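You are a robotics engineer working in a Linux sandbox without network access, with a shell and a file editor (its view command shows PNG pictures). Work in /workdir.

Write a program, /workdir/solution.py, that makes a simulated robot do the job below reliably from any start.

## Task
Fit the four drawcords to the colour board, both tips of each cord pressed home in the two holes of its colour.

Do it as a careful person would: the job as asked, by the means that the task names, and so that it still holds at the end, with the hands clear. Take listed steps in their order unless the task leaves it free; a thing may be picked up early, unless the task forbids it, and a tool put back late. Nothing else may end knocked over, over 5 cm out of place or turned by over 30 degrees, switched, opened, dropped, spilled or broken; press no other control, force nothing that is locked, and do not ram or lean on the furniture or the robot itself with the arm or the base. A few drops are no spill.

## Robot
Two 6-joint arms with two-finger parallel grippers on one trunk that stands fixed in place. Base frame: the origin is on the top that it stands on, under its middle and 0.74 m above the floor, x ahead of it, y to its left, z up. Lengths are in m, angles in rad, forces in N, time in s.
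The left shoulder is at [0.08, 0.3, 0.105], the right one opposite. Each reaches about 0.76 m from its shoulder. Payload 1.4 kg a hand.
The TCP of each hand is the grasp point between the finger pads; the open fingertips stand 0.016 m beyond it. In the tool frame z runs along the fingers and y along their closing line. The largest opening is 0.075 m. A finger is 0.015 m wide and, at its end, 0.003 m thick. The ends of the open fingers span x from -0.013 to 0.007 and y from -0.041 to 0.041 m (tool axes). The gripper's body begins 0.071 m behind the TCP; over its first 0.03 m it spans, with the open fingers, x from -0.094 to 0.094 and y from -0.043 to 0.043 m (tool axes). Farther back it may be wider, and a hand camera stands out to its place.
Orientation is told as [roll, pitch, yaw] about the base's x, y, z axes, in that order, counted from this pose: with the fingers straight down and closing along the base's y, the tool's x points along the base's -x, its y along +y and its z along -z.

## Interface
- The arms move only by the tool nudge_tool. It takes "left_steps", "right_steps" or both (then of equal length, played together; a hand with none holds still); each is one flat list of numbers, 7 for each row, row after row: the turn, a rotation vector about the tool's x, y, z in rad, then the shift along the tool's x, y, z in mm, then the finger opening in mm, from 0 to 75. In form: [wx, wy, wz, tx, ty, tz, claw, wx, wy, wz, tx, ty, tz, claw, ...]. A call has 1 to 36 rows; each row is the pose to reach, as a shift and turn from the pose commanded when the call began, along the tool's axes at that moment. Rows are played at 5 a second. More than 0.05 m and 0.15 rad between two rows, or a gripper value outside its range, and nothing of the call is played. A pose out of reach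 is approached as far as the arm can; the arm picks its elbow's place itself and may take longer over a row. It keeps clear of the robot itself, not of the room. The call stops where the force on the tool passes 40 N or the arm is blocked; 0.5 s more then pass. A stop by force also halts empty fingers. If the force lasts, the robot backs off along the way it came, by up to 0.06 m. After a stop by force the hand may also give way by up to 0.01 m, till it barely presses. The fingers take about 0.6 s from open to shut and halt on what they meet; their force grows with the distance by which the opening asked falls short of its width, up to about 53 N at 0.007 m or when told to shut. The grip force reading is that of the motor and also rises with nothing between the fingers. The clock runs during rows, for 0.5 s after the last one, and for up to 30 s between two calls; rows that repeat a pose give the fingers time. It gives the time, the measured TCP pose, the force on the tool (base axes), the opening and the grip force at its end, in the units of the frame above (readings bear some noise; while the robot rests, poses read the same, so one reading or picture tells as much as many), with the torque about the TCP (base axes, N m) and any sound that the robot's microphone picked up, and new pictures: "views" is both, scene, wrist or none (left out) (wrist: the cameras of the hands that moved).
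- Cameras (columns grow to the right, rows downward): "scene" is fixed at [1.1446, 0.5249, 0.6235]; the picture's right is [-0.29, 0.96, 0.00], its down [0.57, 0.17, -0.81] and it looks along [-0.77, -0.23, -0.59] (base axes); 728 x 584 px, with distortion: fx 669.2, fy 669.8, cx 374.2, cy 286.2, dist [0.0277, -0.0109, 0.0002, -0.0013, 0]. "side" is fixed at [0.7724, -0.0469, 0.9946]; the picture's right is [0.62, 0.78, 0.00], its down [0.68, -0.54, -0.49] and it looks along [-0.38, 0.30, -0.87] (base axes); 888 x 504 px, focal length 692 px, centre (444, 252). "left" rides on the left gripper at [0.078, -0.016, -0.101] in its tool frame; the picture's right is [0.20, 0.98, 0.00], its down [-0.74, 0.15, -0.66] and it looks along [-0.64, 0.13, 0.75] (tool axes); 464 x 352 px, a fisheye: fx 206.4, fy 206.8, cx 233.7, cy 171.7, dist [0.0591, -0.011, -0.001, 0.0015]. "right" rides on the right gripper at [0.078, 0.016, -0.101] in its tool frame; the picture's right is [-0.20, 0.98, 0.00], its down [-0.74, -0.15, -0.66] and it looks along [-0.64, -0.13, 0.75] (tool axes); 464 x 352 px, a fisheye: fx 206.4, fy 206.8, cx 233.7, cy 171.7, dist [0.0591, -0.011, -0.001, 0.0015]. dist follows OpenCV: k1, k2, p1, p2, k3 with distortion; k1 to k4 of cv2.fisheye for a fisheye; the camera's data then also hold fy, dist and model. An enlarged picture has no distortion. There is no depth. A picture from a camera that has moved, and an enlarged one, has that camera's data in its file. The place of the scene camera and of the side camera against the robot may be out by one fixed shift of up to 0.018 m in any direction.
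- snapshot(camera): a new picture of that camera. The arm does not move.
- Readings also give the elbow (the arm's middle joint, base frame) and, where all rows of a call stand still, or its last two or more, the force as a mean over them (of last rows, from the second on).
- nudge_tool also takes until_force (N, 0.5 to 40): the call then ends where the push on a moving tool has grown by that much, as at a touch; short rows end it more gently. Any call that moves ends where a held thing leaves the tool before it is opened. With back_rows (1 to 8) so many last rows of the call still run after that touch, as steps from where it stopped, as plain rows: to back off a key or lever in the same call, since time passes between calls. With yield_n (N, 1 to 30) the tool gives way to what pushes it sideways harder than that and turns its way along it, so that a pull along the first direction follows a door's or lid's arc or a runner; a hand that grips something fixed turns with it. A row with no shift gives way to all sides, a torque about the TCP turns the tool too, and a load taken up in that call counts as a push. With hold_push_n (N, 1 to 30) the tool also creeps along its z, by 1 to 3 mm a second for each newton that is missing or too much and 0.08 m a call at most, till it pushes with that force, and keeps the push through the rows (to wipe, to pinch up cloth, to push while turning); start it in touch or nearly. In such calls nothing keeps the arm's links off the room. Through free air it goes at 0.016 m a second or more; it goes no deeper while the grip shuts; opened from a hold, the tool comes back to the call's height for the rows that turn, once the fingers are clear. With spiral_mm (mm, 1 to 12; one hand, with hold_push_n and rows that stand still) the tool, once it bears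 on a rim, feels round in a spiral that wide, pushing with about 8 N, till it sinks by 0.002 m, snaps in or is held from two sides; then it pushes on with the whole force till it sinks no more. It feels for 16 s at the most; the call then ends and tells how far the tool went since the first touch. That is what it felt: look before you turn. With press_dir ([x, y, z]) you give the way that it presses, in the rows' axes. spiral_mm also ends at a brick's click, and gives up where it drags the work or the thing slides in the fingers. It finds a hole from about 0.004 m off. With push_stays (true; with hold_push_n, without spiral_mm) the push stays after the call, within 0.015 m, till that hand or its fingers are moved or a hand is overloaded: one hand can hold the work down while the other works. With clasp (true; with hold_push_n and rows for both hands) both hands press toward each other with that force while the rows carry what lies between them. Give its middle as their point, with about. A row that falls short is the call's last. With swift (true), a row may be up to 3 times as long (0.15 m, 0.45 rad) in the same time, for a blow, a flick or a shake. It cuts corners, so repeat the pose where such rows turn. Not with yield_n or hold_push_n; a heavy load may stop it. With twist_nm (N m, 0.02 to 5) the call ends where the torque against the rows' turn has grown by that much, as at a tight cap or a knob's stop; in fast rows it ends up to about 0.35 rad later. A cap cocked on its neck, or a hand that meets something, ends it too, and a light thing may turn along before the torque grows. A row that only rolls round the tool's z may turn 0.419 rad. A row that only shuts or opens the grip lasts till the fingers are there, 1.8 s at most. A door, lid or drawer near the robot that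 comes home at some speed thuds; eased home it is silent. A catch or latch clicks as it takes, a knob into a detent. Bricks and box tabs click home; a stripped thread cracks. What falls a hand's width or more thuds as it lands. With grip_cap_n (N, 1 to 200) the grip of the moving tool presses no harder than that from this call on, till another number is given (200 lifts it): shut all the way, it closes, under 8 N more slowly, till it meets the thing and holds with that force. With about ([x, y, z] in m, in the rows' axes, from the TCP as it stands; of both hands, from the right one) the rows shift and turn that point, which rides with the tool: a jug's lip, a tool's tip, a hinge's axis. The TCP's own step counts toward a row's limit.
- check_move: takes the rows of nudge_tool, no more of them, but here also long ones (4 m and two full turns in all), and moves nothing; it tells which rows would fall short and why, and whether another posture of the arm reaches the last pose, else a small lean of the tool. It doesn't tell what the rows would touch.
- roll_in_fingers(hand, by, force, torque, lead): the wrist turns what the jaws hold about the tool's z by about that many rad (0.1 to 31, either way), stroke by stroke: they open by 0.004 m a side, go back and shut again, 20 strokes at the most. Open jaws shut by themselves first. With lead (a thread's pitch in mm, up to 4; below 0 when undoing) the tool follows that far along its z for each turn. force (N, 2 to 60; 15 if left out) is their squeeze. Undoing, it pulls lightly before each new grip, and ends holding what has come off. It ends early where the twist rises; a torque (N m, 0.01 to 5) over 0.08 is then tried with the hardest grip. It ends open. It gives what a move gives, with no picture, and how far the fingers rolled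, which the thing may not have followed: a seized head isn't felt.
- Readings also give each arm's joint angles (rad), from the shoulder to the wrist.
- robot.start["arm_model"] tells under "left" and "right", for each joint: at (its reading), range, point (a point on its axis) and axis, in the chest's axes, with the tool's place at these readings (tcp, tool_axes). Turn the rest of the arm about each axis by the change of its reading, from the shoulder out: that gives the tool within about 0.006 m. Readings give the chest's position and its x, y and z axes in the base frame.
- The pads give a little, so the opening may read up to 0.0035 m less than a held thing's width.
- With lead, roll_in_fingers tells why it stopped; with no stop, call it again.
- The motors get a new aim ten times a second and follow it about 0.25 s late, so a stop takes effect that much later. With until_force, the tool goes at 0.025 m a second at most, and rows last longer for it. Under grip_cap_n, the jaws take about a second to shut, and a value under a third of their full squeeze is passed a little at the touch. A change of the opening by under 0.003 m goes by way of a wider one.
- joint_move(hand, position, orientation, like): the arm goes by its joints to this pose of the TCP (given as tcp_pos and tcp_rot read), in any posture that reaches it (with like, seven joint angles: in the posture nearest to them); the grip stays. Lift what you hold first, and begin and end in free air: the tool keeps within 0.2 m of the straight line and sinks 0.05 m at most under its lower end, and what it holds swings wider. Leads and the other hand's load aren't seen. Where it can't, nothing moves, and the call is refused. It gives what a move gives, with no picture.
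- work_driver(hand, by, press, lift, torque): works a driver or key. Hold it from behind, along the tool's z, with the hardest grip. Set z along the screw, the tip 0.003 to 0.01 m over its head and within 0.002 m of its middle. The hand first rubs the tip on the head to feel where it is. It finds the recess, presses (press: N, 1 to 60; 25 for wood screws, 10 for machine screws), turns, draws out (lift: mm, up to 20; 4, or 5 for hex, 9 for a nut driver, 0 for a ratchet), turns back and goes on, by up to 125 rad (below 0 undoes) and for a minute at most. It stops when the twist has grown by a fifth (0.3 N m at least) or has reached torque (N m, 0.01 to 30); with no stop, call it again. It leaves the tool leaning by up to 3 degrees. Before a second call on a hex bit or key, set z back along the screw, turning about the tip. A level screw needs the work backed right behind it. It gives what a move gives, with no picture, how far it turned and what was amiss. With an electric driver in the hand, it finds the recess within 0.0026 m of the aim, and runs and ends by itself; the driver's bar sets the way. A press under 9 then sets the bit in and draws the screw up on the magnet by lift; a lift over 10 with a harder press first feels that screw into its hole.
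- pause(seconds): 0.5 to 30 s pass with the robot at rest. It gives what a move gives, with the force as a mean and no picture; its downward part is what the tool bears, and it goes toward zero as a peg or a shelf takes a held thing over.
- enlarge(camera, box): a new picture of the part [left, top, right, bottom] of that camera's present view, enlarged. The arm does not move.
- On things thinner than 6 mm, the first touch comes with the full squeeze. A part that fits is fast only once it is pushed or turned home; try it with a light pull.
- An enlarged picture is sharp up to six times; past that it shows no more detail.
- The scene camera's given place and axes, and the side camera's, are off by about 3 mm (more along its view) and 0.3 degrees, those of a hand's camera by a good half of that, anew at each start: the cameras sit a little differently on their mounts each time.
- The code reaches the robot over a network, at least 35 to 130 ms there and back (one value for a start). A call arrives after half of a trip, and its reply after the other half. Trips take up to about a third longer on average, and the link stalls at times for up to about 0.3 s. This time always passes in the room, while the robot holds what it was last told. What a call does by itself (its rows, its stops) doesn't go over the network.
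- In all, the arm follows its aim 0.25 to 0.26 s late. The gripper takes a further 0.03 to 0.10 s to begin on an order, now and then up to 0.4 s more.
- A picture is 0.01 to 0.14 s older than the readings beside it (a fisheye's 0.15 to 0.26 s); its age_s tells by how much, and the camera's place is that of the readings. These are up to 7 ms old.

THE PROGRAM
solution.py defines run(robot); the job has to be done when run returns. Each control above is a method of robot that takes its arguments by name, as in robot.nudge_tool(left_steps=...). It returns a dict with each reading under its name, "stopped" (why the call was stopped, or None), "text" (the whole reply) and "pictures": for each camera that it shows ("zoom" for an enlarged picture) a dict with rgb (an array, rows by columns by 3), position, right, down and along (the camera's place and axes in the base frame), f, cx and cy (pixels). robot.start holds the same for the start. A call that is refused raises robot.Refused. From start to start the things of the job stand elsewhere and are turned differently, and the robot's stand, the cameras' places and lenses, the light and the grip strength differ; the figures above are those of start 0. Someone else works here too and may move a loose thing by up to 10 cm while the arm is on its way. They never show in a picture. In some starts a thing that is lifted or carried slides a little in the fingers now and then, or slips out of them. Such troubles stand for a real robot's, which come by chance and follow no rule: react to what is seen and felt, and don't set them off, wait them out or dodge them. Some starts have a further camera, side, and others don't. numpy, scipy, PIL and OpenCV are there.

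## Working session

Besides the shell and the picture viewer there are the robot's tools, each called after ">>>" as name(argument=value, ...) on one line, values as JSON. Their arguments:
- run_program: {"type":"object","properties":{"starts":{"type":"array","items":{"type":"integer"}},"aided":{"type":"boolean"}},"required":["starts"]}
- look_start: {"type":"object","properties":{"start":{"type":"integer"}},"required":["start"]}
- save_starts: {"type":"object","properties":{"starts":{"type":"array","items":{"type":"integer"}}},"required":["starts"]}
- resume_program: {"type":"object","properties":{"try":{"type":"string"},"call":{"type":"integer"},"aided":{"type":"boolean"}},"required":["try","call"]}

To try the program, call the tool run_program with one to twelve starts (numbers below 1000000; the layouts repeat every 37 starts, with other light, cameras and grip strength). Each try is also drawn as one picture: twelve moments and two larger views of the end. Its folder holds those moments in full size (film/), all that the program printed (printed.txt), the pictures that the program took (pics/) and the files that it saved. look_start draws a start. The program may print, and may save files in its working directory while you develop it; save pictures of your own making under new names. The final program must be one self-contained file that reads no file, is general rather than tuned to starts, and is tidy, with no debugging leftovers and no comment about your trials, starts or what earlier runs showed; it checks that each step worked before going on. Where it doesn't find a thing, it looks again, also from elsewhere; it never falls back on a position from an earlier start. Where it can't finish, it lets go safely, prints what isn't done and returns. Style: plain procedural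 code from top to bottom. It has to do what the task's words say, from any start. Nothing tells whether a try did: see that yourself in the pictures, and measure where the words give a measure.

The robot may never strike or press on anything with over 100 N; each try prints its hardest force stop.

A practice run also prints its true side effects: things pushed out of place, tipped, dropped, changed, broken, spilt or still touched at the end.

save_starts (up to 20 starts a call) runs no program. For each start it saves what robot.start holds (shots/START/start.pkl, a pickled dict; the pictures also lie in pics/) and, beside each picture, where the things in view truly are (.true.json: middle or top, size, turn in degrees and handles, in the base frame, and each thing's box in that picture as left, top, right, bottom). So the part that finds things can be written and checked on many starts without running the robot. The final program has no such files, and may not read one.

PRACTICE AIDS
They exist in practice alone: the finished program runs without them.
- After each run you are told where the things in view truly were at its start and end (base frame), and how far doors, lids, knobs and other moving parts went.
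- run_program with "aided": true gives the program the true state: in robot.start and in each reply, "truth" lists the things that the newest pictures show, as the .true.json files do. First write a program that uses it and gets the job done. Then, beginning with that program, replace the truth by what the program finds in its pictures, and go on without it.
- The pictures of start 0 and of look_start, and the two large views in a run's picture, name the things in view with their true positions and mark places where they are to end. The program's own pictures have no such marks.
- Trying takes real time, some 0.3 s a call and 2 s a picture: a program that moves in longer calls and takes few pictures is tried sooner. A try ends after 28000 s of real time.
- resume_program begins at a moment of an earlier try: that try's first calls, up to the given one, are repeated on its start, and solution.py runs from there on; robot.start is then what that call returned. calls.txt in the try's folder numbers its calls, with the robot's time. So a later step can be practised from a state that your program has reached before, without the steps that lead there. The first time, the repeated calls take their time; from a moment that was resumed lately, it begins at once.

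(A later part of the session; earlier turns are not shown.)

```bash
cd /workdir; cat src/p6_tips.py; cat dev/log.py dev/build.sh dev/ld.py
```

```text
# ---------------------------------------------------------------- finding tips

def outlines():
    """A tip's outline, shrunk and grown a little, for each whole degree between its axis and the sight line."""
    slant = np.arange(91)[:, None, None] * DEG
    normal = np.arange(72)[:, None] * 5 * DEG
    along = (PROFILE[:, 0] - BODY_MIDDLE) * np.sin(slant) * np.cos(normal)
    support = (along + PROFILE[:, 1] * np.hypot(np.cos(slant) * np.cos(normal), np.sin(normal))).max(2)
    around = np.arange(-14, 15) * np.interp(slant, [20 * DEG, 40 * DEG], [360 / 29, 11]) * DEG
    facing = np.maximum(np.cos(normal - around), 1e-6)
    radii = [((support[..., None] + offset) / facing).min(1) for offset in (-.0009, .0009)]
    return [r[..., None] * heading(around[:, 0])[..., :2] for r in radii]


INSIDE, OUTSIDE = outlines()


def colour_mask(view, colour):
    """Where the view shows this colour, apart from the marks printed on the board and the tips seated in it."""
    mask = (view['label'] == colour + 1).astype(np.float32)
    a, b = HOLES[2 * colour], HOLES[2 * colour + 1]
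    rim = heading(np.arange(24) * 15 * DEG) * (RING + .001)
    bar = np.array([.0022, 0, 0])
    shapes = [a + rim, b + rim, np.array([a + bar, b + bar, b - bar, a - bar])]
    shapes += [np.r_[HOLES[k] + rim / 2, HOLES[k] + rim * .45 + UP * .023] for k in S.seated if k // 2 == colour]
    for shape in shapes:
        cv2.fillPoly(mask, [cv2.convexHull(np.rint(project(view, shape) * 8).astype(np.int32))], 0, shift=3)
    return mask


def blurred(view, image, place, width):
    sigma = max(.4, width * view['f'] / np.linalg.norm(place - view['position']))
    return cv2.GaussianBlur(image.astype(np.float32), (0, 0), sigma)


def silhouette(view, own, pale, centres, axes):
    """For poses of a tip: how much of the outline the view contradicts, and how much it confirms."""
    middle = centres + BODY_MIDDLE * axes
    sight = unit(middle - view['position'])
    across = unit(np.cross(sight, axes))
    plane = np.stack([np.cross(across, sight), across], 1)
    slant = np.rint(np.arccos(np.minimum(abs((sight * axes).sum(1)), 1)) / DEG).astype(int)
    stub = centres[:, None] + axes[:, None] * np.array([[-.0185], [-.02], [-.022]])
    inside = project(view, np.concatenate([middle[:, None] + INSIDE[slant] @ plane, stub], 1))
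    outside = project(view, middle[:, None] + OUTSIDE[slant] @ plane)
    return sample(pale, inside).mean(1) + sample(own, outside).mean(1), sample(own, inside).mean(1)


def ground_gap(centres, axes):
    """How far tips in these poses are above the table or the board; a pin may be in a hole."""
    flat = np.sqrt(np.maximum(1 - axes[..., 2] ** 2, 0))
    gaps = [centres[..., 2] + along * axes[..., 2] - radius * flat - surface(centres + along * axes)
            for along, radius in ((PIN_END - .001, .002), (SHOULDER, .006), (-.008, .006), (-.016, .0036))]
    pins = centres + (PIN_END - .004) * axes
    in_hole = np.linalg.norm(pins[..., None, :2] - HOLES[:, :2], axis=-1).min(-1) < .003
    gaps[0] = np.where(in_hole, np.maximum(gaps[0], 0), gaps[0])
    return np.min(gaps, 0)


def resting(centres, axes):
    """A cost for tips that float or sink in, and a slight one for any that do not lie flat."""
    gap = ground_gap(centres, axes)
    return .1 * np.log1p((gap / np.where(gap < 0, .001, .003)) ** 2) + .02 * np.log1p((axes[:, 2] / .15) ** 2)


def dangling(centres, axes):
    """A cost for tips whose pins do not point down."""
    return .3 * (1 + axes[:, 2])


def near_to(centre, axis, shift=.003, angle=.15):
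    """A cost for tips that are far from a given pose."""
    return lambda centres, axes: .03 * (np.log1p((((centres - centre) / shift) ** 2).sum(1)) + (((axes - axis) / angle) ** 2).sum(1))


def fit_tip(views, colour, centre, axis=None, prior=None):
    """The pose of a tip near a place that suits the views best, by a shrinking random search.

    Each view may be out by about its 'doubt'; that shift is searched for as well.
    """
    random = np.random.default_rng(0)
    images = [(v, blurred(v, colour_mask(v, colour), centre, .0006), blurred(v, v['pale'], centre, .0006)) for v in views]
    shifts = np.zeros((len(views), 3))
    axes = unit(random.normal(size=(600, 3)))
    if axis is None:
        axes[::2] = unit(axes[::2] * [1, 1, 0])
        centres = centre - BODY_MIDDLE * axes
    else:
        centres = centre + .002 * random.normal(size=(600, 3)) + axis * random.uniform(-.012, .012, (600, 1))
        axes = unit(axis + .15 * random.random((600, 1)) * axes)
    for step in np.geomspace(1.5, .05, 20):
        wrong, right = np.transpose([silhouette(*image, centres + shift, axes) for image, shift in zip(images, shifts)], (1, 0, 2))
        cost = (wrong - .3 * right).sum(0) + (prior(centres, axes) if prior else 0)
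        best = np.argsort(cost)[:12]
        tip = SimpleNamespace(colour=colour, radius=TIP_RADIUS, centre=centres[best[0]], axis=axes[best[0]], cost=cost[best[0]],
                              wrong=wrong[:, best[0]], right=right[:, best[0]], views=views, shifts=shifts)
        for i, image in enumerate(images if step < .8 and len(images) > 1 else []):
            doubt = views[i]['doubt']
            tries = shifts[i] + np.linspace(0, .7 * doubt, 40)[:, None] * random.normal(size=(40, 3))
            wrong, right = silhouette(*image, tip.centre + tries, np.tile(tip.axis, (40, 1)))
            shifts[i] = tries[np.argmin(wrong - .3 * right + .03 * ((tries / doubt) ** 2).sum(1))]
        middles, axes = (centres + BODY_MIDDLE * axes)[best], axes[best]
        parent = random.integers(len(best), size=240)
        size = step * random.uniform(.2, 1, (240, 1))
        flip = np.where(random.random((240, 1)) < .2 * (axis is None), -1, 1)
        axes = np.r_[axes, unit(flip * axes[parent] + .25 * size * random.normal(size=(240, 3)))]
        centres = np.r_[middles, middles[parent] + .002 * size * random.normal(size=(240, 3))] - BODY_MIDDLE * axes
    return tip


def convincing(tip):
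    shown = tip.right > .4
    return tip.right.max() > .55 and tip.wrong[shown].mean() < .3 and tip.wrong.max() < .6


def seen_in_depth(tip):
    """Whether two views show the tip from directions far enough apart to fix its pose."""
    sights = np.array([unit(v['position'] - tip.centre) for v, right in zip(tip.views, tip.right) if right > .5])
    return len(sights) > 1 and (sights @ sights.T).min() < np.cos(25 * DEG)


def find_tips(views, colour, places, prior=resting):
    """Loose tips of a colour whose bodies lie at or near some of these places, the clearest first."""
    for k in S.seated:
        places = places[np.linalg.norm(places - HOLES[k] - UP * .012, axis=1) > .013]
    middle, score, tips = np.median(places, 0), 0, []
    for view in views:
        own = colour_mask(view, colour)
        blobs = blurred(view, own - .3 * view['pale'], middle, .003) - .6 * blurred(view, own, middle, .011)
        score = score + sample(blobs, project(view, places))
    places, score = places[score > .25], score[score > .25]
    for _ in range(6):
        if not len(score):
            break
        place = places[score.argmax()]
        tip = fit_tip(views, colour, place, prior=prior)
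        if convincing(tip) and all(np.linalg.norm(tip.centre - t.centre) > .011 for t in tips):
            tips.append(tip)
        keep = np.linalg.norm(places - place, axis=1) > .016
        places, score = places[keep], score[keep]
    return sorted(tips, key=lambda t: t.cost)



import pickle,time,traceback
np.set_printoptions(precision=4,suppress=True,linewidth=200)
LOG=[];VIEWS=[];PANELS=[];SHOTS=[];STATES=[]
class Spy:
    def __init__(s,r,side=True):
        s.r=r;s.start=dict(r.start);s.Refused=r.Refused;s.n=0;s.truth={};s.pics=0;s.side='side' in r.start['pictures']
        if not side: s.start['pictures']={k:v for k,v in r.start['pictures'].items() if k!='side'}
    def __getattr__(s,n):
        f=getattr(s.r,n)
        def g(**k):
            r=f(**k);s.n+=1;s.last=r;s.pics+=len(r.get('pictures') or ())
            if r.get('truth'):
                for c in COLOURS:
                    t=[mm(toboard(t['centre'])) for t in r['truth'] if t['name']==c+' cord tip']
                    if t: s.truth[c]=t
            return r
        return g
_play=play
def play(w,pace=1.,rest=2):
    q0=S.q;c0=S.command;ok=_play(w,pace,rest);r=S.reply
    LOG.append(dict(kind='move',n=S.robot.n,q0=q0,c0=c0,q=S.q,c=S.command,F=r['left_force'],T=r['left_torque'],t=r['time_s'],o=r['left_opening']))
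    x=[l for l in r['text'].split('\n') if not l.startswith(('left_','right_','chest','time','left joints'))]
    if x or not ok: say('   !',S.robot.n,r['time_s'],r['stopped'],[l[:200] for l in x])
    return ok
TRACE=open('trace.txt','w')
def say(*a): print(*a,file=TRACE,flush=True)
def keep(v,tag=''):
    if v is None: return
    w=dict({k:x for k,x in v.items() if k not in('label','pale')},tag=tag,q=S.q,slack=S.slack,n=S.robot.n,seated=set(S.seated))
    w['rgb']=cv2.imencode('.jpg',v['rgb'],[1,95,cv2.IMWRITE_JPEG_SAMPLING_FACTOR,cv2.IMWRITE_JPEG_SAMPLING_FACTOR_444])[1];VIEWS.append(w);return v
def dump(name='log.pkl'):
    fx={c:{k:x for k,x in v.items() if k not in('label','pale','rgb')} for c,v in S.fixed.items()}
    pickle.dump(dict(log=LOG,views=VIEWS,states=STATES,S=dict({k:v for k,v in vars(S).items() if k not in('robot','reply')},fixed=fx)),open(name,'wb'))
def toboard(c): return (np.array(c)-[.4375,.339,0])@turn(UP,np.pi/4)
def mm(x): return np.round(np.array(x)*1000,1).tolist()
def crop(v,im,P,r=.022,n=260):
    u=project(v,P);h=r*v['f']/np.linalg.norm(P-v['position']);M=np.array([[n/2/h,0,n/2-u[0]*n/2/h],[0,n/2/h,n/2-u[1]*n/2/h]])
    return cv2.warpAffine(im,M,(n,n)),M
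def panel(v,t,sh,txt,n=160,r=.03):
    im,M=crop(v,v['rgb'],t.centre,r,n);c=t.centre+sh
    mid=c+BODY_MIDDLE*t.axis;s=unit(mid-v['position']);ac=unit(np.cross(s,t.axis));pl=np.stack([np.cross(ac,s),ac]);sl=int(round(np.arccos(min(1,abs(s@t.axis)))/DEG))
    for u in project(v,mid+(INSIDE[sl]+OUTSIDE[sl])/2@pl): cv2.circle(im,tuple(np.rint(M@np.r_[u,1]).astype(int)),1,(255,255,0),-1)
    cv2.circle(im,tuple(np.rint(M@np.r_[project(v,c+PIN_END*t.axis),1]).astype(int)),2,(255,0,255),-1)
    cv2.putText(im,txt,(2,12),0,.38,(0,0,0),3);cv2.putText(im,txt,(2,12),0,.38,(255,255,255),1)
    return im[:,:,::-1].copy()
def D_say(*a): say(f"[{S.robot.n} {S.reply['time_s']:.0f}s]",*a)
def D_tips(tag,views,tips,extra=None):
    out=[]
    for t in tips[:2]:
        out.append(f"{COLOURS[t.colour][0]}{np.round(t.centre*1000).astype(int).tolist()} az{np.arctan2(t.axis[1],t.axis[0])/DEG:.0f} tilt{np.arccos(-t.axis[2])/DEG:.0f} w{np.round(t.wrong,2)} r{np.round(t.right,2)}"+(f" sh{mm(t.shifts[-1])}" if tag in('again',) else ''))
    if extra:
        h,p,R=extra;t=tips[0];a=t.axis@R;out.append(f"was {mm(h.centre)} {np.arctan2(-h.axis[0],h.axis[2])/DEG:.0f} now {mm((t.centre-p)@R)} {np.arctan2(-a[0],a[2])/DEG:.0f} {np.arcsin(a[1])/DEG:.0f}")
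    D_say(tag,len(tips),' | '.join(out))
    if not tag.startswith('check') or tag=='check 0':
        for v in views: keep(v,tag)
    for t in tips[:1 if tag!='examine' else 2]:
        for v,sh in zip(views,t.shifts): PANELS.append(panel(v,t,sh,f"{S.robot.n} {tag} {v['camera']}"))
def D_state(tag,p): D_say(tag,mm(hand()[0]-p),'F',S.reply['left_force'],'open',S.reply['left_opening'])
def D_pin(tag,held,hole): D_say(tag,mm(pin_place(held)-HOLES[hole]),'F',S.reply['left_force'])
def D_shot(tag,P=(0,0,.06),r=.16):
    if not SHOOT: return
    for v in list(S.fixed.values())[:SHOOT]:
        z=enlarged(v,np.array(P),r)
        if z: im,_=crop(z,z['rgb'],np.array(P),r,360);cv2.putText(im,f"{S.robot.n} {tag}",(2,14),0,.5,(0,0,0),1);SHOTS.append(im[:,:,::-1].copy())
def D_chart():
    STATES.append(dict(n=S.robot.n,lying=list(S.lying),seated=set(S.seated),q=S.q))
    D_say('chart',[len(x) for x in S.lying],[int(lies_on_board(c)) for c in range(4)])
def sheet(ims,cols,name,per):
    for k in range(0,len(ims),per):
        x=ims[k:k+per];x=x+[x[0]*0]*(-len(x)%cols);cv2.imwrite(f'{name}{k//per}.jpg',np.vstack([np.hstack(x[i:i+cols]) for i in range(0,len(x),cols)]))
def finish():
    sheet(PANELS,12,'fits',96);sheet(SHOTS,5,'shots',20);dump()
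    print('calls',S.robot.n,'pictures',S.robot.pics,'cpu',round(time.process_time()),'side' if 'side' in S.fixed else 'no side',sorted(S.seated))
_run=run
def run(robot):
    try: _run(Spy(robot,WITH_SIDE(robot)))
    except BaseException: traceback.print_exc(file=TRACE);TRACE.flush();raise
    finally: finish()
#!/bin/bash
# build.sh side|noside|mix shots [extra file]
cd /workdir
case $1 in side) W="True";; noside) W="False";; *) W="int(robot.start['pictures']['scene']['rgb'].sum())%2==0";; esac
{ cat src/p[1-8]*.py; echo "SHOOT=$2"; echo "def WITH_SIDE(robot): return $W"; cat dev/log.py; [ -n "$3" ] && cat $3; } > solution.py
python3 -m pyflakes solution.py 2>/dev/null | grep -v redefinition | head
import pickle,glob,time,sys,os
exec(''.join(open(f).read() for f in sorted(glob.glob('/workdir/src/p[1-8]*.py'))))
sys.path.insert(0,'/workdir/dev');from montage import montage
np.set_printoptions(precision=4,suppress=True,linewidth=200)
def load(run):
    D=pickle.load(open(f'/workdir/runs/{run}/log.pkl','rb'));vars(S).update(D['S']);return D
def toboard(c): return (np.array(c)-[.4375,.339,0])@turn(UP,np.pi/4)
def review(v): return make_view(v,v['position'],v['axes'],v['balance'])
def show(v,tips):
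    im=v['rgb'].copy()
    for t in tips:
        mid=t.centre+BODY_MIDDLE*t.axis;s=unit(mid-v['position']);ac=unit(np.cross(s,t.axis));pl=np.stack([np.cross(ac,s),ac]);sl=int(round(np.arccos(abs(s@t.axis))/DEG))
        for u in project(v,mid+(INSIDE[sl]+OUTSIDE[sl])/2@pl): cv2.circle(im,tuple(np.rint(u).astype(int)),1,(255,255,0),-1)
        cv2.circle(im,tuple(np.rint(project(v,t.centre+PIN_END*t.axis)).astype(int)),2,(255,0,255),-1)
    return im
def err(t,T):
    g=min(T,key=lambda g:np.linalg.norm(toboard(g['centre'])-t.centre));a=heading(np.array((g['yaw']-135)*DEG))
    d=(t.centre-toboard(g['centre']))*1e3
    return f"[{d@a:.1f} {d@np.cross(UP,a):.1f} {d[2]:.1f} {np.arccos(min(1,t.axis@a))/DEG:.0f}° w{t.wrong.max():.2f} r{t.right.min():.2f}]"
def crop(v,im,P,r=.022,n=260):
    u=project(v,P);h=r*v['f']/np.linalg.norm(P-v['position']);M=np.array([[n/2/h,0,n/2-u[0]*n/2/h],[0,n/2/h,n/2-u[1]*n/2/h]])
    return cv2.warpAffine(im,M,(n,n)),M
def panel(v,t,n=260,lab=False):
    im=v['rgb']
    if lab: im=np.array([[90,90,90],[0,200,0],[255,0,0],[0,0,255],[255,160,0]],np.uint8)[v['label']];im[v['pale']]=230
    im,M=crop(v,im,t.centre,n=n)
    mid=t.centre+BODY_MIDDLE*t.axis;s=unit(mid-v['position']);ac=unit(np.cross(s,t.axis));pl=np.stack([np.cross(ac,s),ac]);sl=int(round(np.arccos(abs(s@t.axis))/DEG))
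    for O,c in((INSIDE,(255,255,0)),(OUTSIDE,(0,0,0))):
        for u in project(v,mid+O[sl]@pl): cv2.circle(im,tuple(np.rint(M@np.r_[u,1]).astype(int)),1,c,-1)
    cv2.circle(im,tuple(np.rint(M@np.r_[project(v,t.centre+PIN_END*t.axis),1]).astype(int)),3,(255,0,255),-1)
    return im[:,:,::-1].copy()
def grid(rows,out='/workdir/viz/m1.png'):
    W=max(sum(x.shape[1] for x in r) for r in rows)
    cv2.imwrite(out,np.vstack([np.hstack(r+[np.zeros((r[0].shape[0],W-sum(x.shape[1] for x in r),3),np.uint8)]) for r in rows]))
_load=load
def load(run):
    D=_load(run)
    for v in D['views']:
        if v['rgb'].ndim<3: v['rgb']=cv2.imdecode(v['rgb'],1)
    return D
def mm(x): return np.round(np.array(x)*1000,1).tolist()
```

```bash
cd /workdir; head -c 29000 src/p8_task.py
```

```text
# ---------------------------------------------------------------- looking for a cord

def free_holes(colour):
    return [k for k in (2 * colour, 2 * colour + 1) if k not in S.seated]


def standing_place(hole):
    """Where a cord's second tip is to stand until it is fitted to this hole."""
    return HOLES[hole] * [1, .5, 1]


def places_round(place, reach, heights, step=.003):
    span = np.arange(-reach, reach + step / 2, step)
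    return np.stack(combinations(place[0] + span, place[1] + span, np.arange(*heights, step)), 1)


def close_views(place, radius):
    """Enlarged views of a place from the fixed cameras and, if it is near, from the hand's."""
    views = list(S.fixed.values())
    if np.linalg.norm(camera_pose(S.q)[0] - place) < .33:
        views.append(hand_view())
    return [zoom for zoom in (enlarged(view, place, radius) for view in views) if zoom]


def viewpoint(place, earlier=()):
    """Motor angles from which the hand's camera looks down on a place, from a side not yet used."""
    azimuth, lean, distance = combinations(np.arange(-90, 91, 15) * DEG, np.r_[-60:-25:10, 0:35:10] * DEG, [.22, .27, .32])
    R = leaning(outward(place) + azimuth, lean)
    sight = R @ unit(np.array([-.45, .1, .89]))
    p = place - sight * distance[:, None] - R @ S.mount[0]
    q = motor_angles(p, R)
    rigid, among = clearances(p, R, S.opening)
    cost = 10 * (spare(q) < .04) + 10 * (rigid < .04) + 60 * among + 3 * distance + sight[:, 2] + .1 * abs(q - S.q).sum(1)
    for position in earlier:
        cost += 15 * np.maximum(sight @ unit(place - position) - .8, 0)
    return within_range(q[cost.argmin()])


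def stand_back(aside=0.):
    """Draw the arm up and back, out of the cameras' way."""
    out = outward(np.zeros(3))
    travel(within_range(motor_angles(turn(UP, out) @ [-.13, aside, .23], leaning(out + 3 * aside, 25 * DEG))))


def chart_cords(views):
    """Add to S.lying the places where these views show the cords that have no tip in the board."""
    places = table_grid()[S.open_table > -.01]
    places[:, 2] = surface(places) + CORD_RADIUS
    offsets = abs(places[:, None, :2] - HOLES[:, :2])
    printed = (np.linalg.norm(offsets, axis=2) < RING + .004) | (offsets < [.005, .045]).all(2) & (abs(places[:, 1:2]) < .045)
    places = places[~printed.any(1)]
    for view in views:
        near = places[np.linalg.norm(places - view['position'], axis=1) < (.4 if view['camera'] == 'left' else 9)]
        pixels = project(view, near)
        for colour in range(4):
            if len(free_holes(colour)) == 2:
                S.lying[colour] = np.r_[S.lying[colour], near[sample(colour_mask(view, colour), pixels, 0) > 0]]


def overview(aside=0.):
    stand_back(aside)
    views = fixed_views() + [hand_view()]
    S.lying = [np.zeros((0, 3))] * 4
    chart_cords(views)
    D_chart()  #D
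    return views


def other_cords(colour):
    return np.concatenate([np.full((1, 3), 9.)] + [points for k, points in enumerate(S.lying) if k != colour])


def lies_on_board(colour):
    points = S.lying[colour]
    return len(np.unique(points[(abs(points[:, :2]) < BOARD_HALF - .005).all(1)], axis=0)) > 8


def examine(colour, place):
    """The loose tips of a colour round a place, looked at from more sides until their poses are sure."""
    places = places_round(place, .06, (.006, .09))
    height = places[:, 2] - surface(places)
    views, tips = [], []
    for look in range(4):
        views = [view for view in views if view['camera'] == 'left']
        if look:
            travel(viewpoint(place, [view['position'] for view in views]))
        views += close_views(place, .07)
        tips = find_tips(views, colour, places[(height > .002) & (height < (.032 if look < 2 else .09))]) if views else []
        tips = [tip for tip in tips if ground_gap(tip.centre, tip.axis) < .007] or tips
        D_tips('examine', views, tips)  #D
        sure = [tip for tip in tips if seen_in_depth(tip) or (tip.centre[2] < .009 and abs(tip.axis[2]) < .2 and len(free_holes(colour)) == 2)]
        if sure or (look and not tips):
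            return sure
    return tips


def locate(colour, views):
    """The loose tips of a cord: by these views, then with the arm out of the way on either side, then from all round."""
    table = table_grid()[S.open_table > -.03]
    table[:, 2] = surface(table) + TIP_RADIUS
    axes = turn(UP, outward(np.zeros(3)))
    spots = [axes @ [*xy, 0] for xy in ((0, 0), (-.1, -.2), (.15, -.1), (.22, .1), (0, .2), (-.15, -.05))]
    for attempt in range(3 + len(spots)):
        if attempt > 2:
            travel(viewpoint(spots[attempt - 3]))
            views = [hand_view()]
            chart_cords(views)
        elif attempt:
            views = overview(.13 * (-1) ** attempt)
        found = []
        for view in views:
            if view['camera'] != 'left':
                found += find_tips([view], colour, table)
            elif not found:
                found += find_tips([view], colour, table[np.linalg.norm(table - view['position'], axis=1) < .35])
        found.sort(key=lambda tip: tip.cost)
        D_tips('rough', [], found)  #D
        for _ in range(2):
            group = [tip.centre for tip in found if np.linalg.norm(tip.centre - found[0].centre) < .07]
            tips = examine(colour, np.mean(group, 0)) if group else []
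            if tips:
                return tips[:len(free_holes(colour))]
            found = [tip for tip in found if np.linalg.norm(tip.centre - found[0].centre) >= .07]
    return []


# ---------------------------------------------------------------- gripping

def tool_axes(azimuth):
    """Tool axes all round from an azimuth, at all leans, with the closing line level or tilted; and that tilt."""
    turns, lean, tilt = combinations(np.arange(0, 360, 10) * DEG, np.arange(-50, 51, 5) * DEG, np.arange(-30, 31, 10) * DEG)
    return turn(UP, azimuth + turns) @ turn([1, 0, 0], tilt) @ turn([0, 1, 0], -lean) @ np.diag([-1., 1, -1]), tilt


def slant_of(axis):
    """The angle from the fingers to an axis in tool axes; positive where it runs off away from the camera."""
    return np.arctan2(-axis[..., 0], axis[..., 2])


def grip_place(thing, R):
    """The TCP that puts the pads on the back of a tip's straight part, or on a cord, the fingertips just off the ground."""
    along = np.interp(abs(slant_of(thing.axis @ R)), np.array([34, 39, 55, 70]) * DEG, [-.006, -.0085, -.0085, -.003])
    p = thing.centre + (thing.radius == TIP_RADIUS) * along[..., None] * thing.axis - R @ PAD
    corners = [(p + R @ [x, side * thing.radius, .0155])[..., 2] for x in (-.005, .0055) for side in (-1, 1)]
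    return p + UP * np.clip(surface(thing.centre) + .0005 - np.min(corners, 0), 0, .012)[..., None]


def grips(thing, slants):
    """Reachable, clear tool poses that take a tip or a piece of cord between the pads, each with a cost."""
    standing = thing.axis[2] < -.5
    R, tilt = tool_axes(np.arctan2(thing.axis[1], thing.axis[0]))
    slant, skew = slant_of(thing.axis @ R), np.arcsin(np.minimum(abs(R[:, :, 1] @ thing.axis), 1))
    p = grip_place(thing, R)
    back = -R[:, :, 2] if standing else np.tile(UP, (len(R), 1))
    room = np.minimum(spare(motor_angles(p, R)), spare(motor_angles(p + .035 * back, R)))
    cost = 6 * skew ** 2 + (.3 if standing else 3) * tilt ** 2 + np.maximum(.2 - room, 0)
    keep = (slant > slants[0]) & (slant < slants[1]) & (skew < (22 if standing else 11) * DEG) & (room > .03)
    p, R, back, slant, cost = p[keep], R[keep], back[keep], slant[keep], cost[keep]
    if not keep.any():
        return []
    for distance in (0, .018, .035):
        rigid, among = clearances(p + distance * back, R, OPEN, thing.colour if standing else None)
        cost += np.where(rigid > .0015, 30 * np.maximum(.005 - rigid, 0) + 5 * among, np.inf)
    own = S.lying[thing.colour]
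    aside = np.linalg.norm(np.cross(own - thing.centre, thing.axis), axis=1) > 2 * thing.radius + .008
    clutter = np.r_[own[aside], other_cords(thing.colour)]
    jaws = np.stack(combinations([-.002, .006], np.linspace(-.015, .015, 7), [.014]), 1)
    gap = cKDTree(clutter).query(p[:, None] + jaws @ R.transpose(0, 2, 1))[0].min(1)
    cost += 300 * np.maximum(.005 - gap, 0)
    for place, axes in S.failed:
        cost += .5 * (np.linalg.norm(p - place, axis=1) < .015) * (np.linalg.norm(rotvec(R @ axes.T), axis=1) < .25)
    return [SimpleNamespace(thing=thing, p=p[i], R=R[i], back=back[i], slant=slant[i], cost=cost[i])
            for i in np.nonzero(np.isfinite(cost))[0]]


def fitting_grip(tips):
    """The best grip from which one of these tips can go straight into a hole, or None."""
    colour = tips[0].colour
    options = [grip for tip in tips for grip in grips(tip, (17 * DEG, 44 * DEG))]
    for grip in options:
        grip.cost += 4 * (grip.slant - 32 * DEG) ** 2
    if len(free_holes(colour)) == 1:
        axis = np.array([-np.sin(32 * DEG), 0, np.cos(32 * DEG)])
        pose = seating_pose(SimpleNamespace(centre=PAD + .006 * axis, axis=axis), free_holes(colour)[0])
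        for grip in options if pose else []:
            grip.cost += .15 * np.linalg.norm(rotvec(grip.R @ pose.R.T))
    return min((grip for grip in options if grip.cost < 1.2), key=lambda grip: grip.cost, default=None)


def take(grip):
    """Go to a grip, look once more, and close the fingers. Gives what is held, in tool axes, or None."""
    thing, R = grip.thing, grip.R
    S.opening = OPEN
    if not travel(motor_angles(grip.p + .035 * grip.back, R), but=thing.colour if thing.axis[2] < -.5 else None):
        return None
    if thing.radius == TIP_RADIUS:
        stay = near_to(thing.centre, thing.axis)
        views = close_views(thing.centre, .03)
        again = views and fit_tip(views, thing.colour, thing.centre, thing.axis, lambda c, a: stay(c, a) + resting(c, a))
        D_tips('again', views, [again] if views else [])  #D
        if not views or not convincing(again) or np.linalg.norm(again.centre - thing.centre) > .012 or again.axis @ thing.axis < .96:
            return None
        thing = again
        thing.centre = again.centre + again.shifts[-1] * (views[-1]['camera'] == 'left') - S.error
    p = grip_place(thing, R)
    low = thing.centre[2] - surface(thing.centre) < .009
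    straight(p + .014 * grip.back, R)
    straight(p - UP * .004 * low, R, .25)
    D_state('down', p)  #D
    width = set_fingers(0)
    D_state('shut', p)  #D
    if abs(width - 2 * thing.radius + .001) > .0024:
        let_go(grip.back)
        return None
    tcp, R = hand()
    if low:
        tcp[2] = p[2]
    return SimpleNamespace(colour=thing.colour, centre=(thing.centre - tcp) @ R * [1, 0, 1],
                           axis=unit(thing.axis @ R * [1, 0, 1]), width=width)


def still_held(held):
    return abs(S.reply['left_opening'] - held.width) < .002


def ease():
    play([S.q + S.lag.mean(0)], .5)


def let_go(back):
    """Ease off, open the fingers a little and draw them away."""
    ease()
    set_fingers(OPEN)
    p, R = hand()
    straight(p + .06 * back, R)


def lift(height):
    p, R = hand()
    straight(p * [1, 1, 0] + UP * height, R, .7, 0)


# ---------------------------------------------------------------- laying a cord where its tips can be gripped

def cord_pieces(tip):
    """Straight pieces of the cord that lies by this tip, flat on the table."""
    points = S.lying[tip.colour]
    distance = np.linalg.norm(points - tip.centre, axis=1)
    points = points[(distance > .06) & (distance < .16) & (abs(points[:, :2]) > BOARD_HALF + .02).any(1)]
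    pieces = []
    for point in points:
        near = points[np.linalg.norm(points - point, axis=1) < .012]
        if len(near) < 7 or any(np.linalg.norm(piece.centre - point) < .012 for piece in pieces):
            continue
        spread, axes = np.linalg.eigh(np.cov(near.T))
        if spread[2] > 5 * spread[1] and np.linalg.norm(near.mean(0) - point) < .003:
            pieces.append(SimpleNamespace(colour=tip.colour, centre=near.mean(0), axis=axes[:, 2], radius=CORD_RADIUS))
    return pieces


def lay_out(grip, tips):
    """A turn and a shift that bring a gripped cord onto free table with a tip easy to grip, and their cost; or None."""
    tip = grip.thing if grip.thing.radius == TIP_RADIUS else tips[0]
    span = np.arange(-.27, .28, .015)
    x, y, azimuth = combinations(span, span, np.arange(-90, 91, 15) * DEG)
    goal = np.c_[x, y, x * 0 + TIP_RADIUS]
    cost = azimuth ** 2 * .3 + np.hypot(x, y)
    azimuth = azimuth + outward(goal)
    R = turn(UP, azimuth - np.arctan2(tip.axis[1], tip.axis[0]))
    shift = goal - R @ (tip.centre * [1, 1, 0] + UP * (TIP_RADIUS + surface(grip.thing.centre)))
    later = spare(motor_angles(goal + UP * .004, leaning(azimuth, 50 * DEG + 0 * azimuth)))
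    cost += 3 * np.maximum(.25 - later, 0) + (later < .05)
    room = [spare(motor_angles(R @ grip.p + shift + UP * height, R @ grip.R)) for height in (0, .1)]
    cost += np.maximum(.2 - np.min(room, 0), 0)
    patch = np.stack(combinations(np.arange(-.15, .041, .019), np.arange(-.025, .026, .0125), [0]), 1)
    patch = goal[:, None] + patch @ turn(UP, azimuth).transpose(0, 2, 1)
    others = np.array([other.centre for other in tips]) @ R.transpose(0, 2, 1) + shift[:, None]
    patch = np.concatenate([patch, others, (R @ grip.p + shift)[:, None]], 1)
    keep = (np.min(room, 0) > .03) & (cell(S.open_table, patch).min(1) > .03)
    keep &= (abs(patch[..., :2]) > BOARD_HALF + .025).any(2).all(1)
    keep &= y * np.sin(outward(np.zeros(3))) < 0
    if not keep.any():
        return None
    cost = cost[keep] + 30 * np.maximum(.035 - cKDTree(other_cords(tip.colour)).query(patch[keep])[0].min(1), 0)
    i = cost.argmin()
    return SimpleNamespace(grip=grip, R=R[keep][i], shift=shift[keep][i], cost=cost[i] + grip.cost)


def lay_down(plan, held, tips):
    """Carry a gripped cord, let its hanging tips land and draw the rest out flat from there."""
    grip = plan.grip
    p, R = plan.R @ grip.p + plan.shift, plan.R @ grip.R
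    hanging = [plan.R @ tip.centre + plan.shift for tip in tips if tip is not grip.thing]
    away = (np.mean(hanging, 0) - p) * [1, 1, 0] if hanging else -.03 * plan.R @ grip.thing.axis * [1, 1, 0]
    away += .03 * unit(away)
    reach = .2 if grip.thing.radius == TIP_RADIUS else .13
    lift(.22)
    travel(within_range(motor_angles(p + away + UP * .21, R)), .2, pace=.7)
    if still_held(held):
        t = np.linspace(0, np.pi / 2, 9)[:, None]
        go(within_range(motor_angles(p + away * (1 - np.sin(t)) + UP * (.002 + reach * (1 - t / t[-1])), R)), .5)
    let_go(UP)
    D_shot('laid', p, .16)  #D


def shift_cord(tips):
    """Move a whole cord, by a tip or else by the cord itself. Tells whether a way to do so was found."""
    options = []
    for thing in tips + cord_pieces(tips[0]):
        for slants in ((30 * DEG, 150 * DEG), (-150 * DEG, -30 * DEG)):
            found = grips(thing, slants)
            for grip in found:
                grip.cost += .5 * (1 + grip.R[2, 2]) + .4 * (thing.radius == CORD_RADIUS)
            options += sorted(found, key=lambda grip: grip.cost)[:1]
    options.sort(key=lambda grip: grip.cost)
    plans = [plan for plan in (lay_out(grip, tips) for grip in options[:10]) if plan]
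    if not plans:
        return False
    plan = min(plans, key=lambda plan: plan.cost)
    D_say('shift by', plan.grip.thing.radius, mm(plan.grip.p), np.round(plan.grip.R[:, 2], 2), 'to', mm(plan.R @ plan.grip.p + plan.shift), round(rotvec(plan.R)[2] / DEG), 'cost', round(plan.grip.cost, 2), round(plan.cost, 2))  #D
    held = take(plan.grip)
    if held:
        lay_down(plan, held, tips)
    else:
        S.failed.append((plan.grip.p, plan.grip.R))
    return True


# ---------------------------------------------------------------- fitting a tip

def pin_of(held):
    return held.centre + PIN_END * held.axis


def pin_place(held):
    p, R = hand()
    return p + S.error + R @ pin_of(held)


def bring_pin(held, place, R, pace=.4, rest=2):
    return straight(place - S.error - R @ pin_of(held), R, pace, rest)


def seating_pose(held, hole, before=None):
    """The tool's axes for pressing a held tip into a hole, or None. Stays near the given axes if any."""
    slant = slant_of(held.axis)
    azimuths, slack = combinations(np.arange(-180, 180, 5) * DEG, np.array([0, 1.5, 3, 5]) * DEG)
    R = leaning(azimuths, np.sign(slant) * slack - slant)
    p = HOLES[hole] - UP * (PIN_END - SHOULDER) - R @ pin_of(held)
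    room = np.minimum(spare(motor_angles(p, R)), spare(motor_angles(p + UP * .06, R)) + .03)
    rigid, among = clearances(p, R, OPEN, hole // 2)
    cost = 100 * np.maximum(.004 - rigid, 0) + 10 * among + 2 * slack + 20 * slack ** 2 + np.maximum(.25 - room, 0)
    cost += .3 * R[:, 0, 1] ** 2
    if before is not None:
        cost += .2 * np.linalg.norm(rotvec(R @ before.T), axis=1)
    cost[(room < .03) | (rigid < -.003)] = np.inf
    i = cost.argmin()
    return SimpleNamespace(R=R[i], cost=cost[i]) if np.isfinite(cost[i]) else None


def land_free_tip(held, side):
    """Carry a cord in by one tip and stand the hanging one on the board. Gives the hole for the held tip and the tool's axes.

    side tells on which side of the closing line the other tip lay.
    """
    holes = free_holes(held.colour)
    poses = [seating_pose(held, hole) for hole in holes]
    if not all(poses):
        return None, None
    first = int(side * poses[0].R[1, 1] * HOLES[holes[0], 1] > 0)
    above, R = standing_place(holes[first]) + UP * .16, poses[first].R
    lift(.22)
    travel(within_range(motor_angles(above - R @ pin_of(held), R)), .17, pace=.7)
    play([], rest=4)
    if not still_held(held):
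        return None, None
    here = pin_place(held)
    views = close_views(here * [1, 0, 1] - UP * .1, .11)
    tips = find_tips(views, held.colour, places_round(here, .1, (.034, here[2] - .03), .004), dangling) if views else []
    D_tips('hanging', views, tips)  #D
    D_shot('hanging', here - UP * .05, .13)  #D
    tips = [tip for tip in tips if seen_in_depth(tip)]
    offset = pin_of(tips[0]) - here if tips else R[:, 1] * np.sign(side) * .045 - UP * .115
    first = int(offset[1] * HOLES[holes[0], 1] > 0)
    spot, R = standing_place(holes[1 - first]), poses[first].R
    offset = R @ hand()[1].T @ offset
    bring_pin(held, spot - offset + UP * .02, R)
    bring_pin(held, spot - offset - UP * .03, R, rest=0)
    return holes[first], R


def push(held, place, R, force):
    """Send the pin to a depth of its own length under a place, and push on by a force. Gives how far down it is."""
    home = motor_angles(place - UP * (PIN_END - SHOULDER) - S.error - R @ pin_of(held), R)
    p, axes, _, _ = chain(home + errors().offset)
    per_newton = -jacobian(home + errors().offset, p + axes @ pin_of(held))[2] / STIFFNESS
    play([home + S.trail + force * per_newton], .15)
    return BOARD_TOP - pin_place(held)[2]


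def aim(held, place, R, heights):
    """Bring the pin down over a place, correcting on the way until it is there."""
    for height in heights:
        bring_pin(held, place + UP * height, R)
        if height < .005 and np.linalg.norm((pin_place(held) - place)[:2]) < .0008:
            break
    S.trail = np.clip(S.command - S.q, -1.5 * LAG, 1.5 * LAG)


def look_in_hand(held):
    """Measure how the tip sits in the fingers, given how far out its pin stands. Tells whether it is seen there."""
    p, R = hand()
    views = close_views(p + R @ held.centre, .03)
    p, R = hand()
    p = p + S.error
    stay, pin = near_to(p + R @ held.centre, R @ held.axis, .003, .1), pin_place(held)

    def between_pads(centres, axes):
        misses = (centres - p) @ R[:, 1] / .0012, axes @ R[:, 1] / .03, (centres[:, 2] + PIN_END * axes[:, 2] - pin[2]) / .0015
        return stay(centres, axes) + .03 * sum(miss ** 2 for miss in misses)

    tip = fit_tip(views, held.colour, p + R @ held.centre, R @ held.axis, between_pads)
    D_tips('in hand', views, [tip], (held, p, R))  #D
    if tip.right.max() < .2 or tip.wrong.max() > .5:
        return False
    held.centre, held.axis = (tip.centre - p) @ R, tip.axis @ R
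    return True


def feel_board(held, place, R):
    """Touch the board with the pin, which tells how far out the pin stands."""
    aim(held, place, R, (.01,))
    for _ in range(2):
        depth = push(held, place, R, 5)
        D_say('touch', mm(depth), S.reply['left_force'])  #D
        held.centre = held.centre + (UP * (depth - GIVE)) @ R
        if depth < .007:
            break
    bring_pin(held, place + UP * .006, R)


def press_home(held, hole, R, offsets):
    """Try the pin at these offsets from where the hole is seen; once it sinks in, press till it snaps."""
    S.snapped = False
    for k, offset in enumerate(offsets):
        place = HOLES[hole] + offset
        if k == 0:
            bring_pin(held, place + UP * .008, R)
            hand_view()
        aim(held, place, R, (.006, .004, .003, .003, .003))
        D_pin('aim', held, hole)  #D
        for force in (5, 12, 18, 25):
            depth = push(held, place, R, force)
            D_pin(f'press {force}', held, hole)  #D
            if S.snapped or depth < GIVE + .0015:
                break
        if S.snapped or not still_held(held) or depth > GIVE + .0015:
            break
        bring_pin(held, place + UP * .005, R, rest=0)
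    return S.snapped


def seat(held, hole, R):
    """Seat a tip that is held near its hole; looks and feels anew after a miss."""
    beside = HOLES[hole] * [1, .6, 1] - R[:, 2] * [.02, .02, 0]
    ring = heading(np.arange(6) * 60 * DEG)
    for offsets in ([0], [0, *ring * .0022], [0, *ring * .004]):
        bring_pin(held, beside + UP * .015, R)
        if not still_held(held):
            return False
        feel_board(held, beside, R)
        pose = still_held(held) and look_in_hand(held) and seating_pose(held, hole, R)
        if not pose:
            return False
        R = pose.R
        D_say('seating', hole, np.round(R[:, 2], 2), round(pose.cost, 2))  #D
        if press_home(held, hole, R, offsets):
            S.seated.add(hole)
            return True
        ease()
        bring_pin(held, pin_place(held) * [1, 1, 0] + UP * (BOARD_TOP + .012), R)
    return False


def fit_first(grip, tips):
    """Pick up a cord by one tip and seat that tip, with the other left standing by its own hole."""
    held = take(grip)
    if held is None:
        return False
    own = S.lying[held.colour]
    own = np.r_[own[np.linalg.norm(own - grip.thing.centre, axis=1) < .15], [tip.centre for tip in tips]]
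    hole, R = land_free_tip(held, (own.mean(0) - grip.thing.centre) @ grip.R[:, 1])
    seated = hole is not None and seat(held, hole, R)
    plan = not seated and still_held(held) and lay_out(grip, tips)
    if plan:
        lay_down(plan, held, tips)
    else:
        let_go(-hand()[1][:, 2])
    if seated:
        S.lying[held.colour] = own[:0]
    return seated


def stand_up(held, hole):
    """Set a cord's second tip down by its hole as nearly upright as the grip allows, and let go."""
    place = standing_place(hole)
    before = hand()[1]
    R, _ = tool_axes(0.)
    p = place + UP * .002 - R @ pin_of(held)
    rigid, among = clearances(p, R, OPEN, held.colour)
    cost = 4 * (1 + (R @ held.axis)[:, 2]) + 10 * among + .2 * np.linalg.norm(rotvec(R @ before.T), axis=1)
    i = np.argmin(cost + 10 * (rigid < .002) + 10 * (spare(motor_angles(p, R)) < .04))
    D_say('stand up', np.round(R[i] @ held.axis, 2), np.round(R[i][:, 2], 2), round(cost[i], 2))  #D
    swing_to(held, place + UP * .02, R[i])
    bring_pin(held, place, R[i])
    let_go(-R[i][:, 2])


def swing_to(held, place, R):
    """Take a tip whose cord is fast at the other end to a place, never far from that end."""
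    p, before = hand()
    height = max(p[2] + .015, BOARD_TOP + .045)
    straight(p * [1, 1, 0] + UP * height, before, .6, 0)
    t = np.linspace(0, 1, 9)[1:, None]
    start, goal = hand()[0], place - S.error - R @ pin_of(held)
    axes = tool_pose(S.q + (within_range(motor_angles(goal, R)) - S.q) * t)[1]
    rise = min(.03, .03 * np.linalg.norm(rotvec(R @ before.T)))
    go(within_range(motor_angles(start + (goal - start) * t + UP * rise * np.sin(np.pi * t), axes)), .6)


def fit_second(tip):
    """Seat a cord's second tip, or stand it up first if it cannot be gripped for that. Tells whether a grip was found."""
    hole = free_holes(tip.colour)[0]
    grip = fitting_grip([tip])
    if grip is None:
        options = grips(tip, (-125 * DEG, 125 * DEG))
        grip = min(options, key=lambda grip: grip.cost + abs(abs(grip.slant) - 30 * DEG), default=None)
    if grip is None:
        return False
    D_say('grip', round(grip.slant / DEG), round(grip.cost, 2), np.round(grip.R[:, 2], 2))  #D
    held = take(grip)
    pose = held and seating_pose(held, hole, grip.R)
    if pose:
        swing_to(held, standing_place(hole) + UP * .02, pose.R)
    if pose and seat(held, hole, pose.R):
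        let_go(-hand()[1][:, 2])
        return True
    S.failed.append((grip.p, grip.R))
    if held and still_held(held):
        stand_up(held, hole)
    elif held:
        let_go(-hand()[1][:, 2])
    return True


# ---------------------------------------------------------------- the job

def fit_cord(colour):
    """Work on one cord until both its tips are in, or until no way is left."""
    misses, hand_near = 0, False
    for _ in range(12):
        holes = free_holes(colour)
        if not holes:
            return
        tips = examine(colour, standing_place(holes[0]) + UP * .015)[:1] if len(holes) == 1 and hand_near else []
        if not tips:
            views = overview()
            in_the_way = [other for other in range(4) if other != colour and len(holes) == 2 and lies_on_board(other)]
            others = locate(in_the_way[0], views) if in_the_way else []
            if others and shift_cord(others):
                continue
            tips = locate(colour, views)
        if not tips:
            return
        if len(holes) == 1:
            hand_near = fit_second(tips[0])
            if not hand_near:
                return
            continue
        grip = fitting_grip(tips) if misses < 2 else None
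        if grip:
            D_say('grip', round(grip.slant / DEG), round(grip.cost, 2), np.round(grip.R[:, 2], 2))  #D
            hand_near = fit_first(grip, tips)
            D_shot('first')  #D
            if not hand_near:
                misses += 1
                S.failed.append((grip.p, grip.R))
        elif shift_cord(tips):
            misses = 0
        else:
            return


def check_board():
    """Look at every tip that was heard to snap in; one that is seen not to be home counts as loose again."""
    stand_back()
    views = close_views(UP * .03, .11)
    for hole in sorted(S.seated) if views else []:
        S.seated.remove(hole)
        home = HOLES[hole] + UP * SHOULDER
        tip = fit_tip(views, hole // 2, home, -UP, near_to(home, -UP, .003, .05))
        D_tips(f'check {hole}', views, [tip])  #D
        if tip.wrong.max() < .5 and np.linalg.norm(tip.centre - home) < .004:
            S.seated.add(hole)


def run(robot):
    begin(robot)
    if not find_board() or not survey():
        print('Not done: the colour board was not found, no cord is fitted.')
        return
    # The hand leans toward the board's green end when it presses, so the far colours go first.
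    for _ in range(3):
        for colour in (3, 2, 1, 0):
            fit_cord(colour)
        check_board()
        if len(S.seated) == len(HOLES):
            print('Done: all four cords are fitted.')
            return
    for colour, name in enumerate(COLOURS):
        if free_holes(colour):
            print(f'Not done: {len(free_holes(colour))} of the {name} cord\'s tips are not in the board.')
```

```bash
cd /workdir; tail -c +29001 src/p8_task.py
```

```text
(no output)
```

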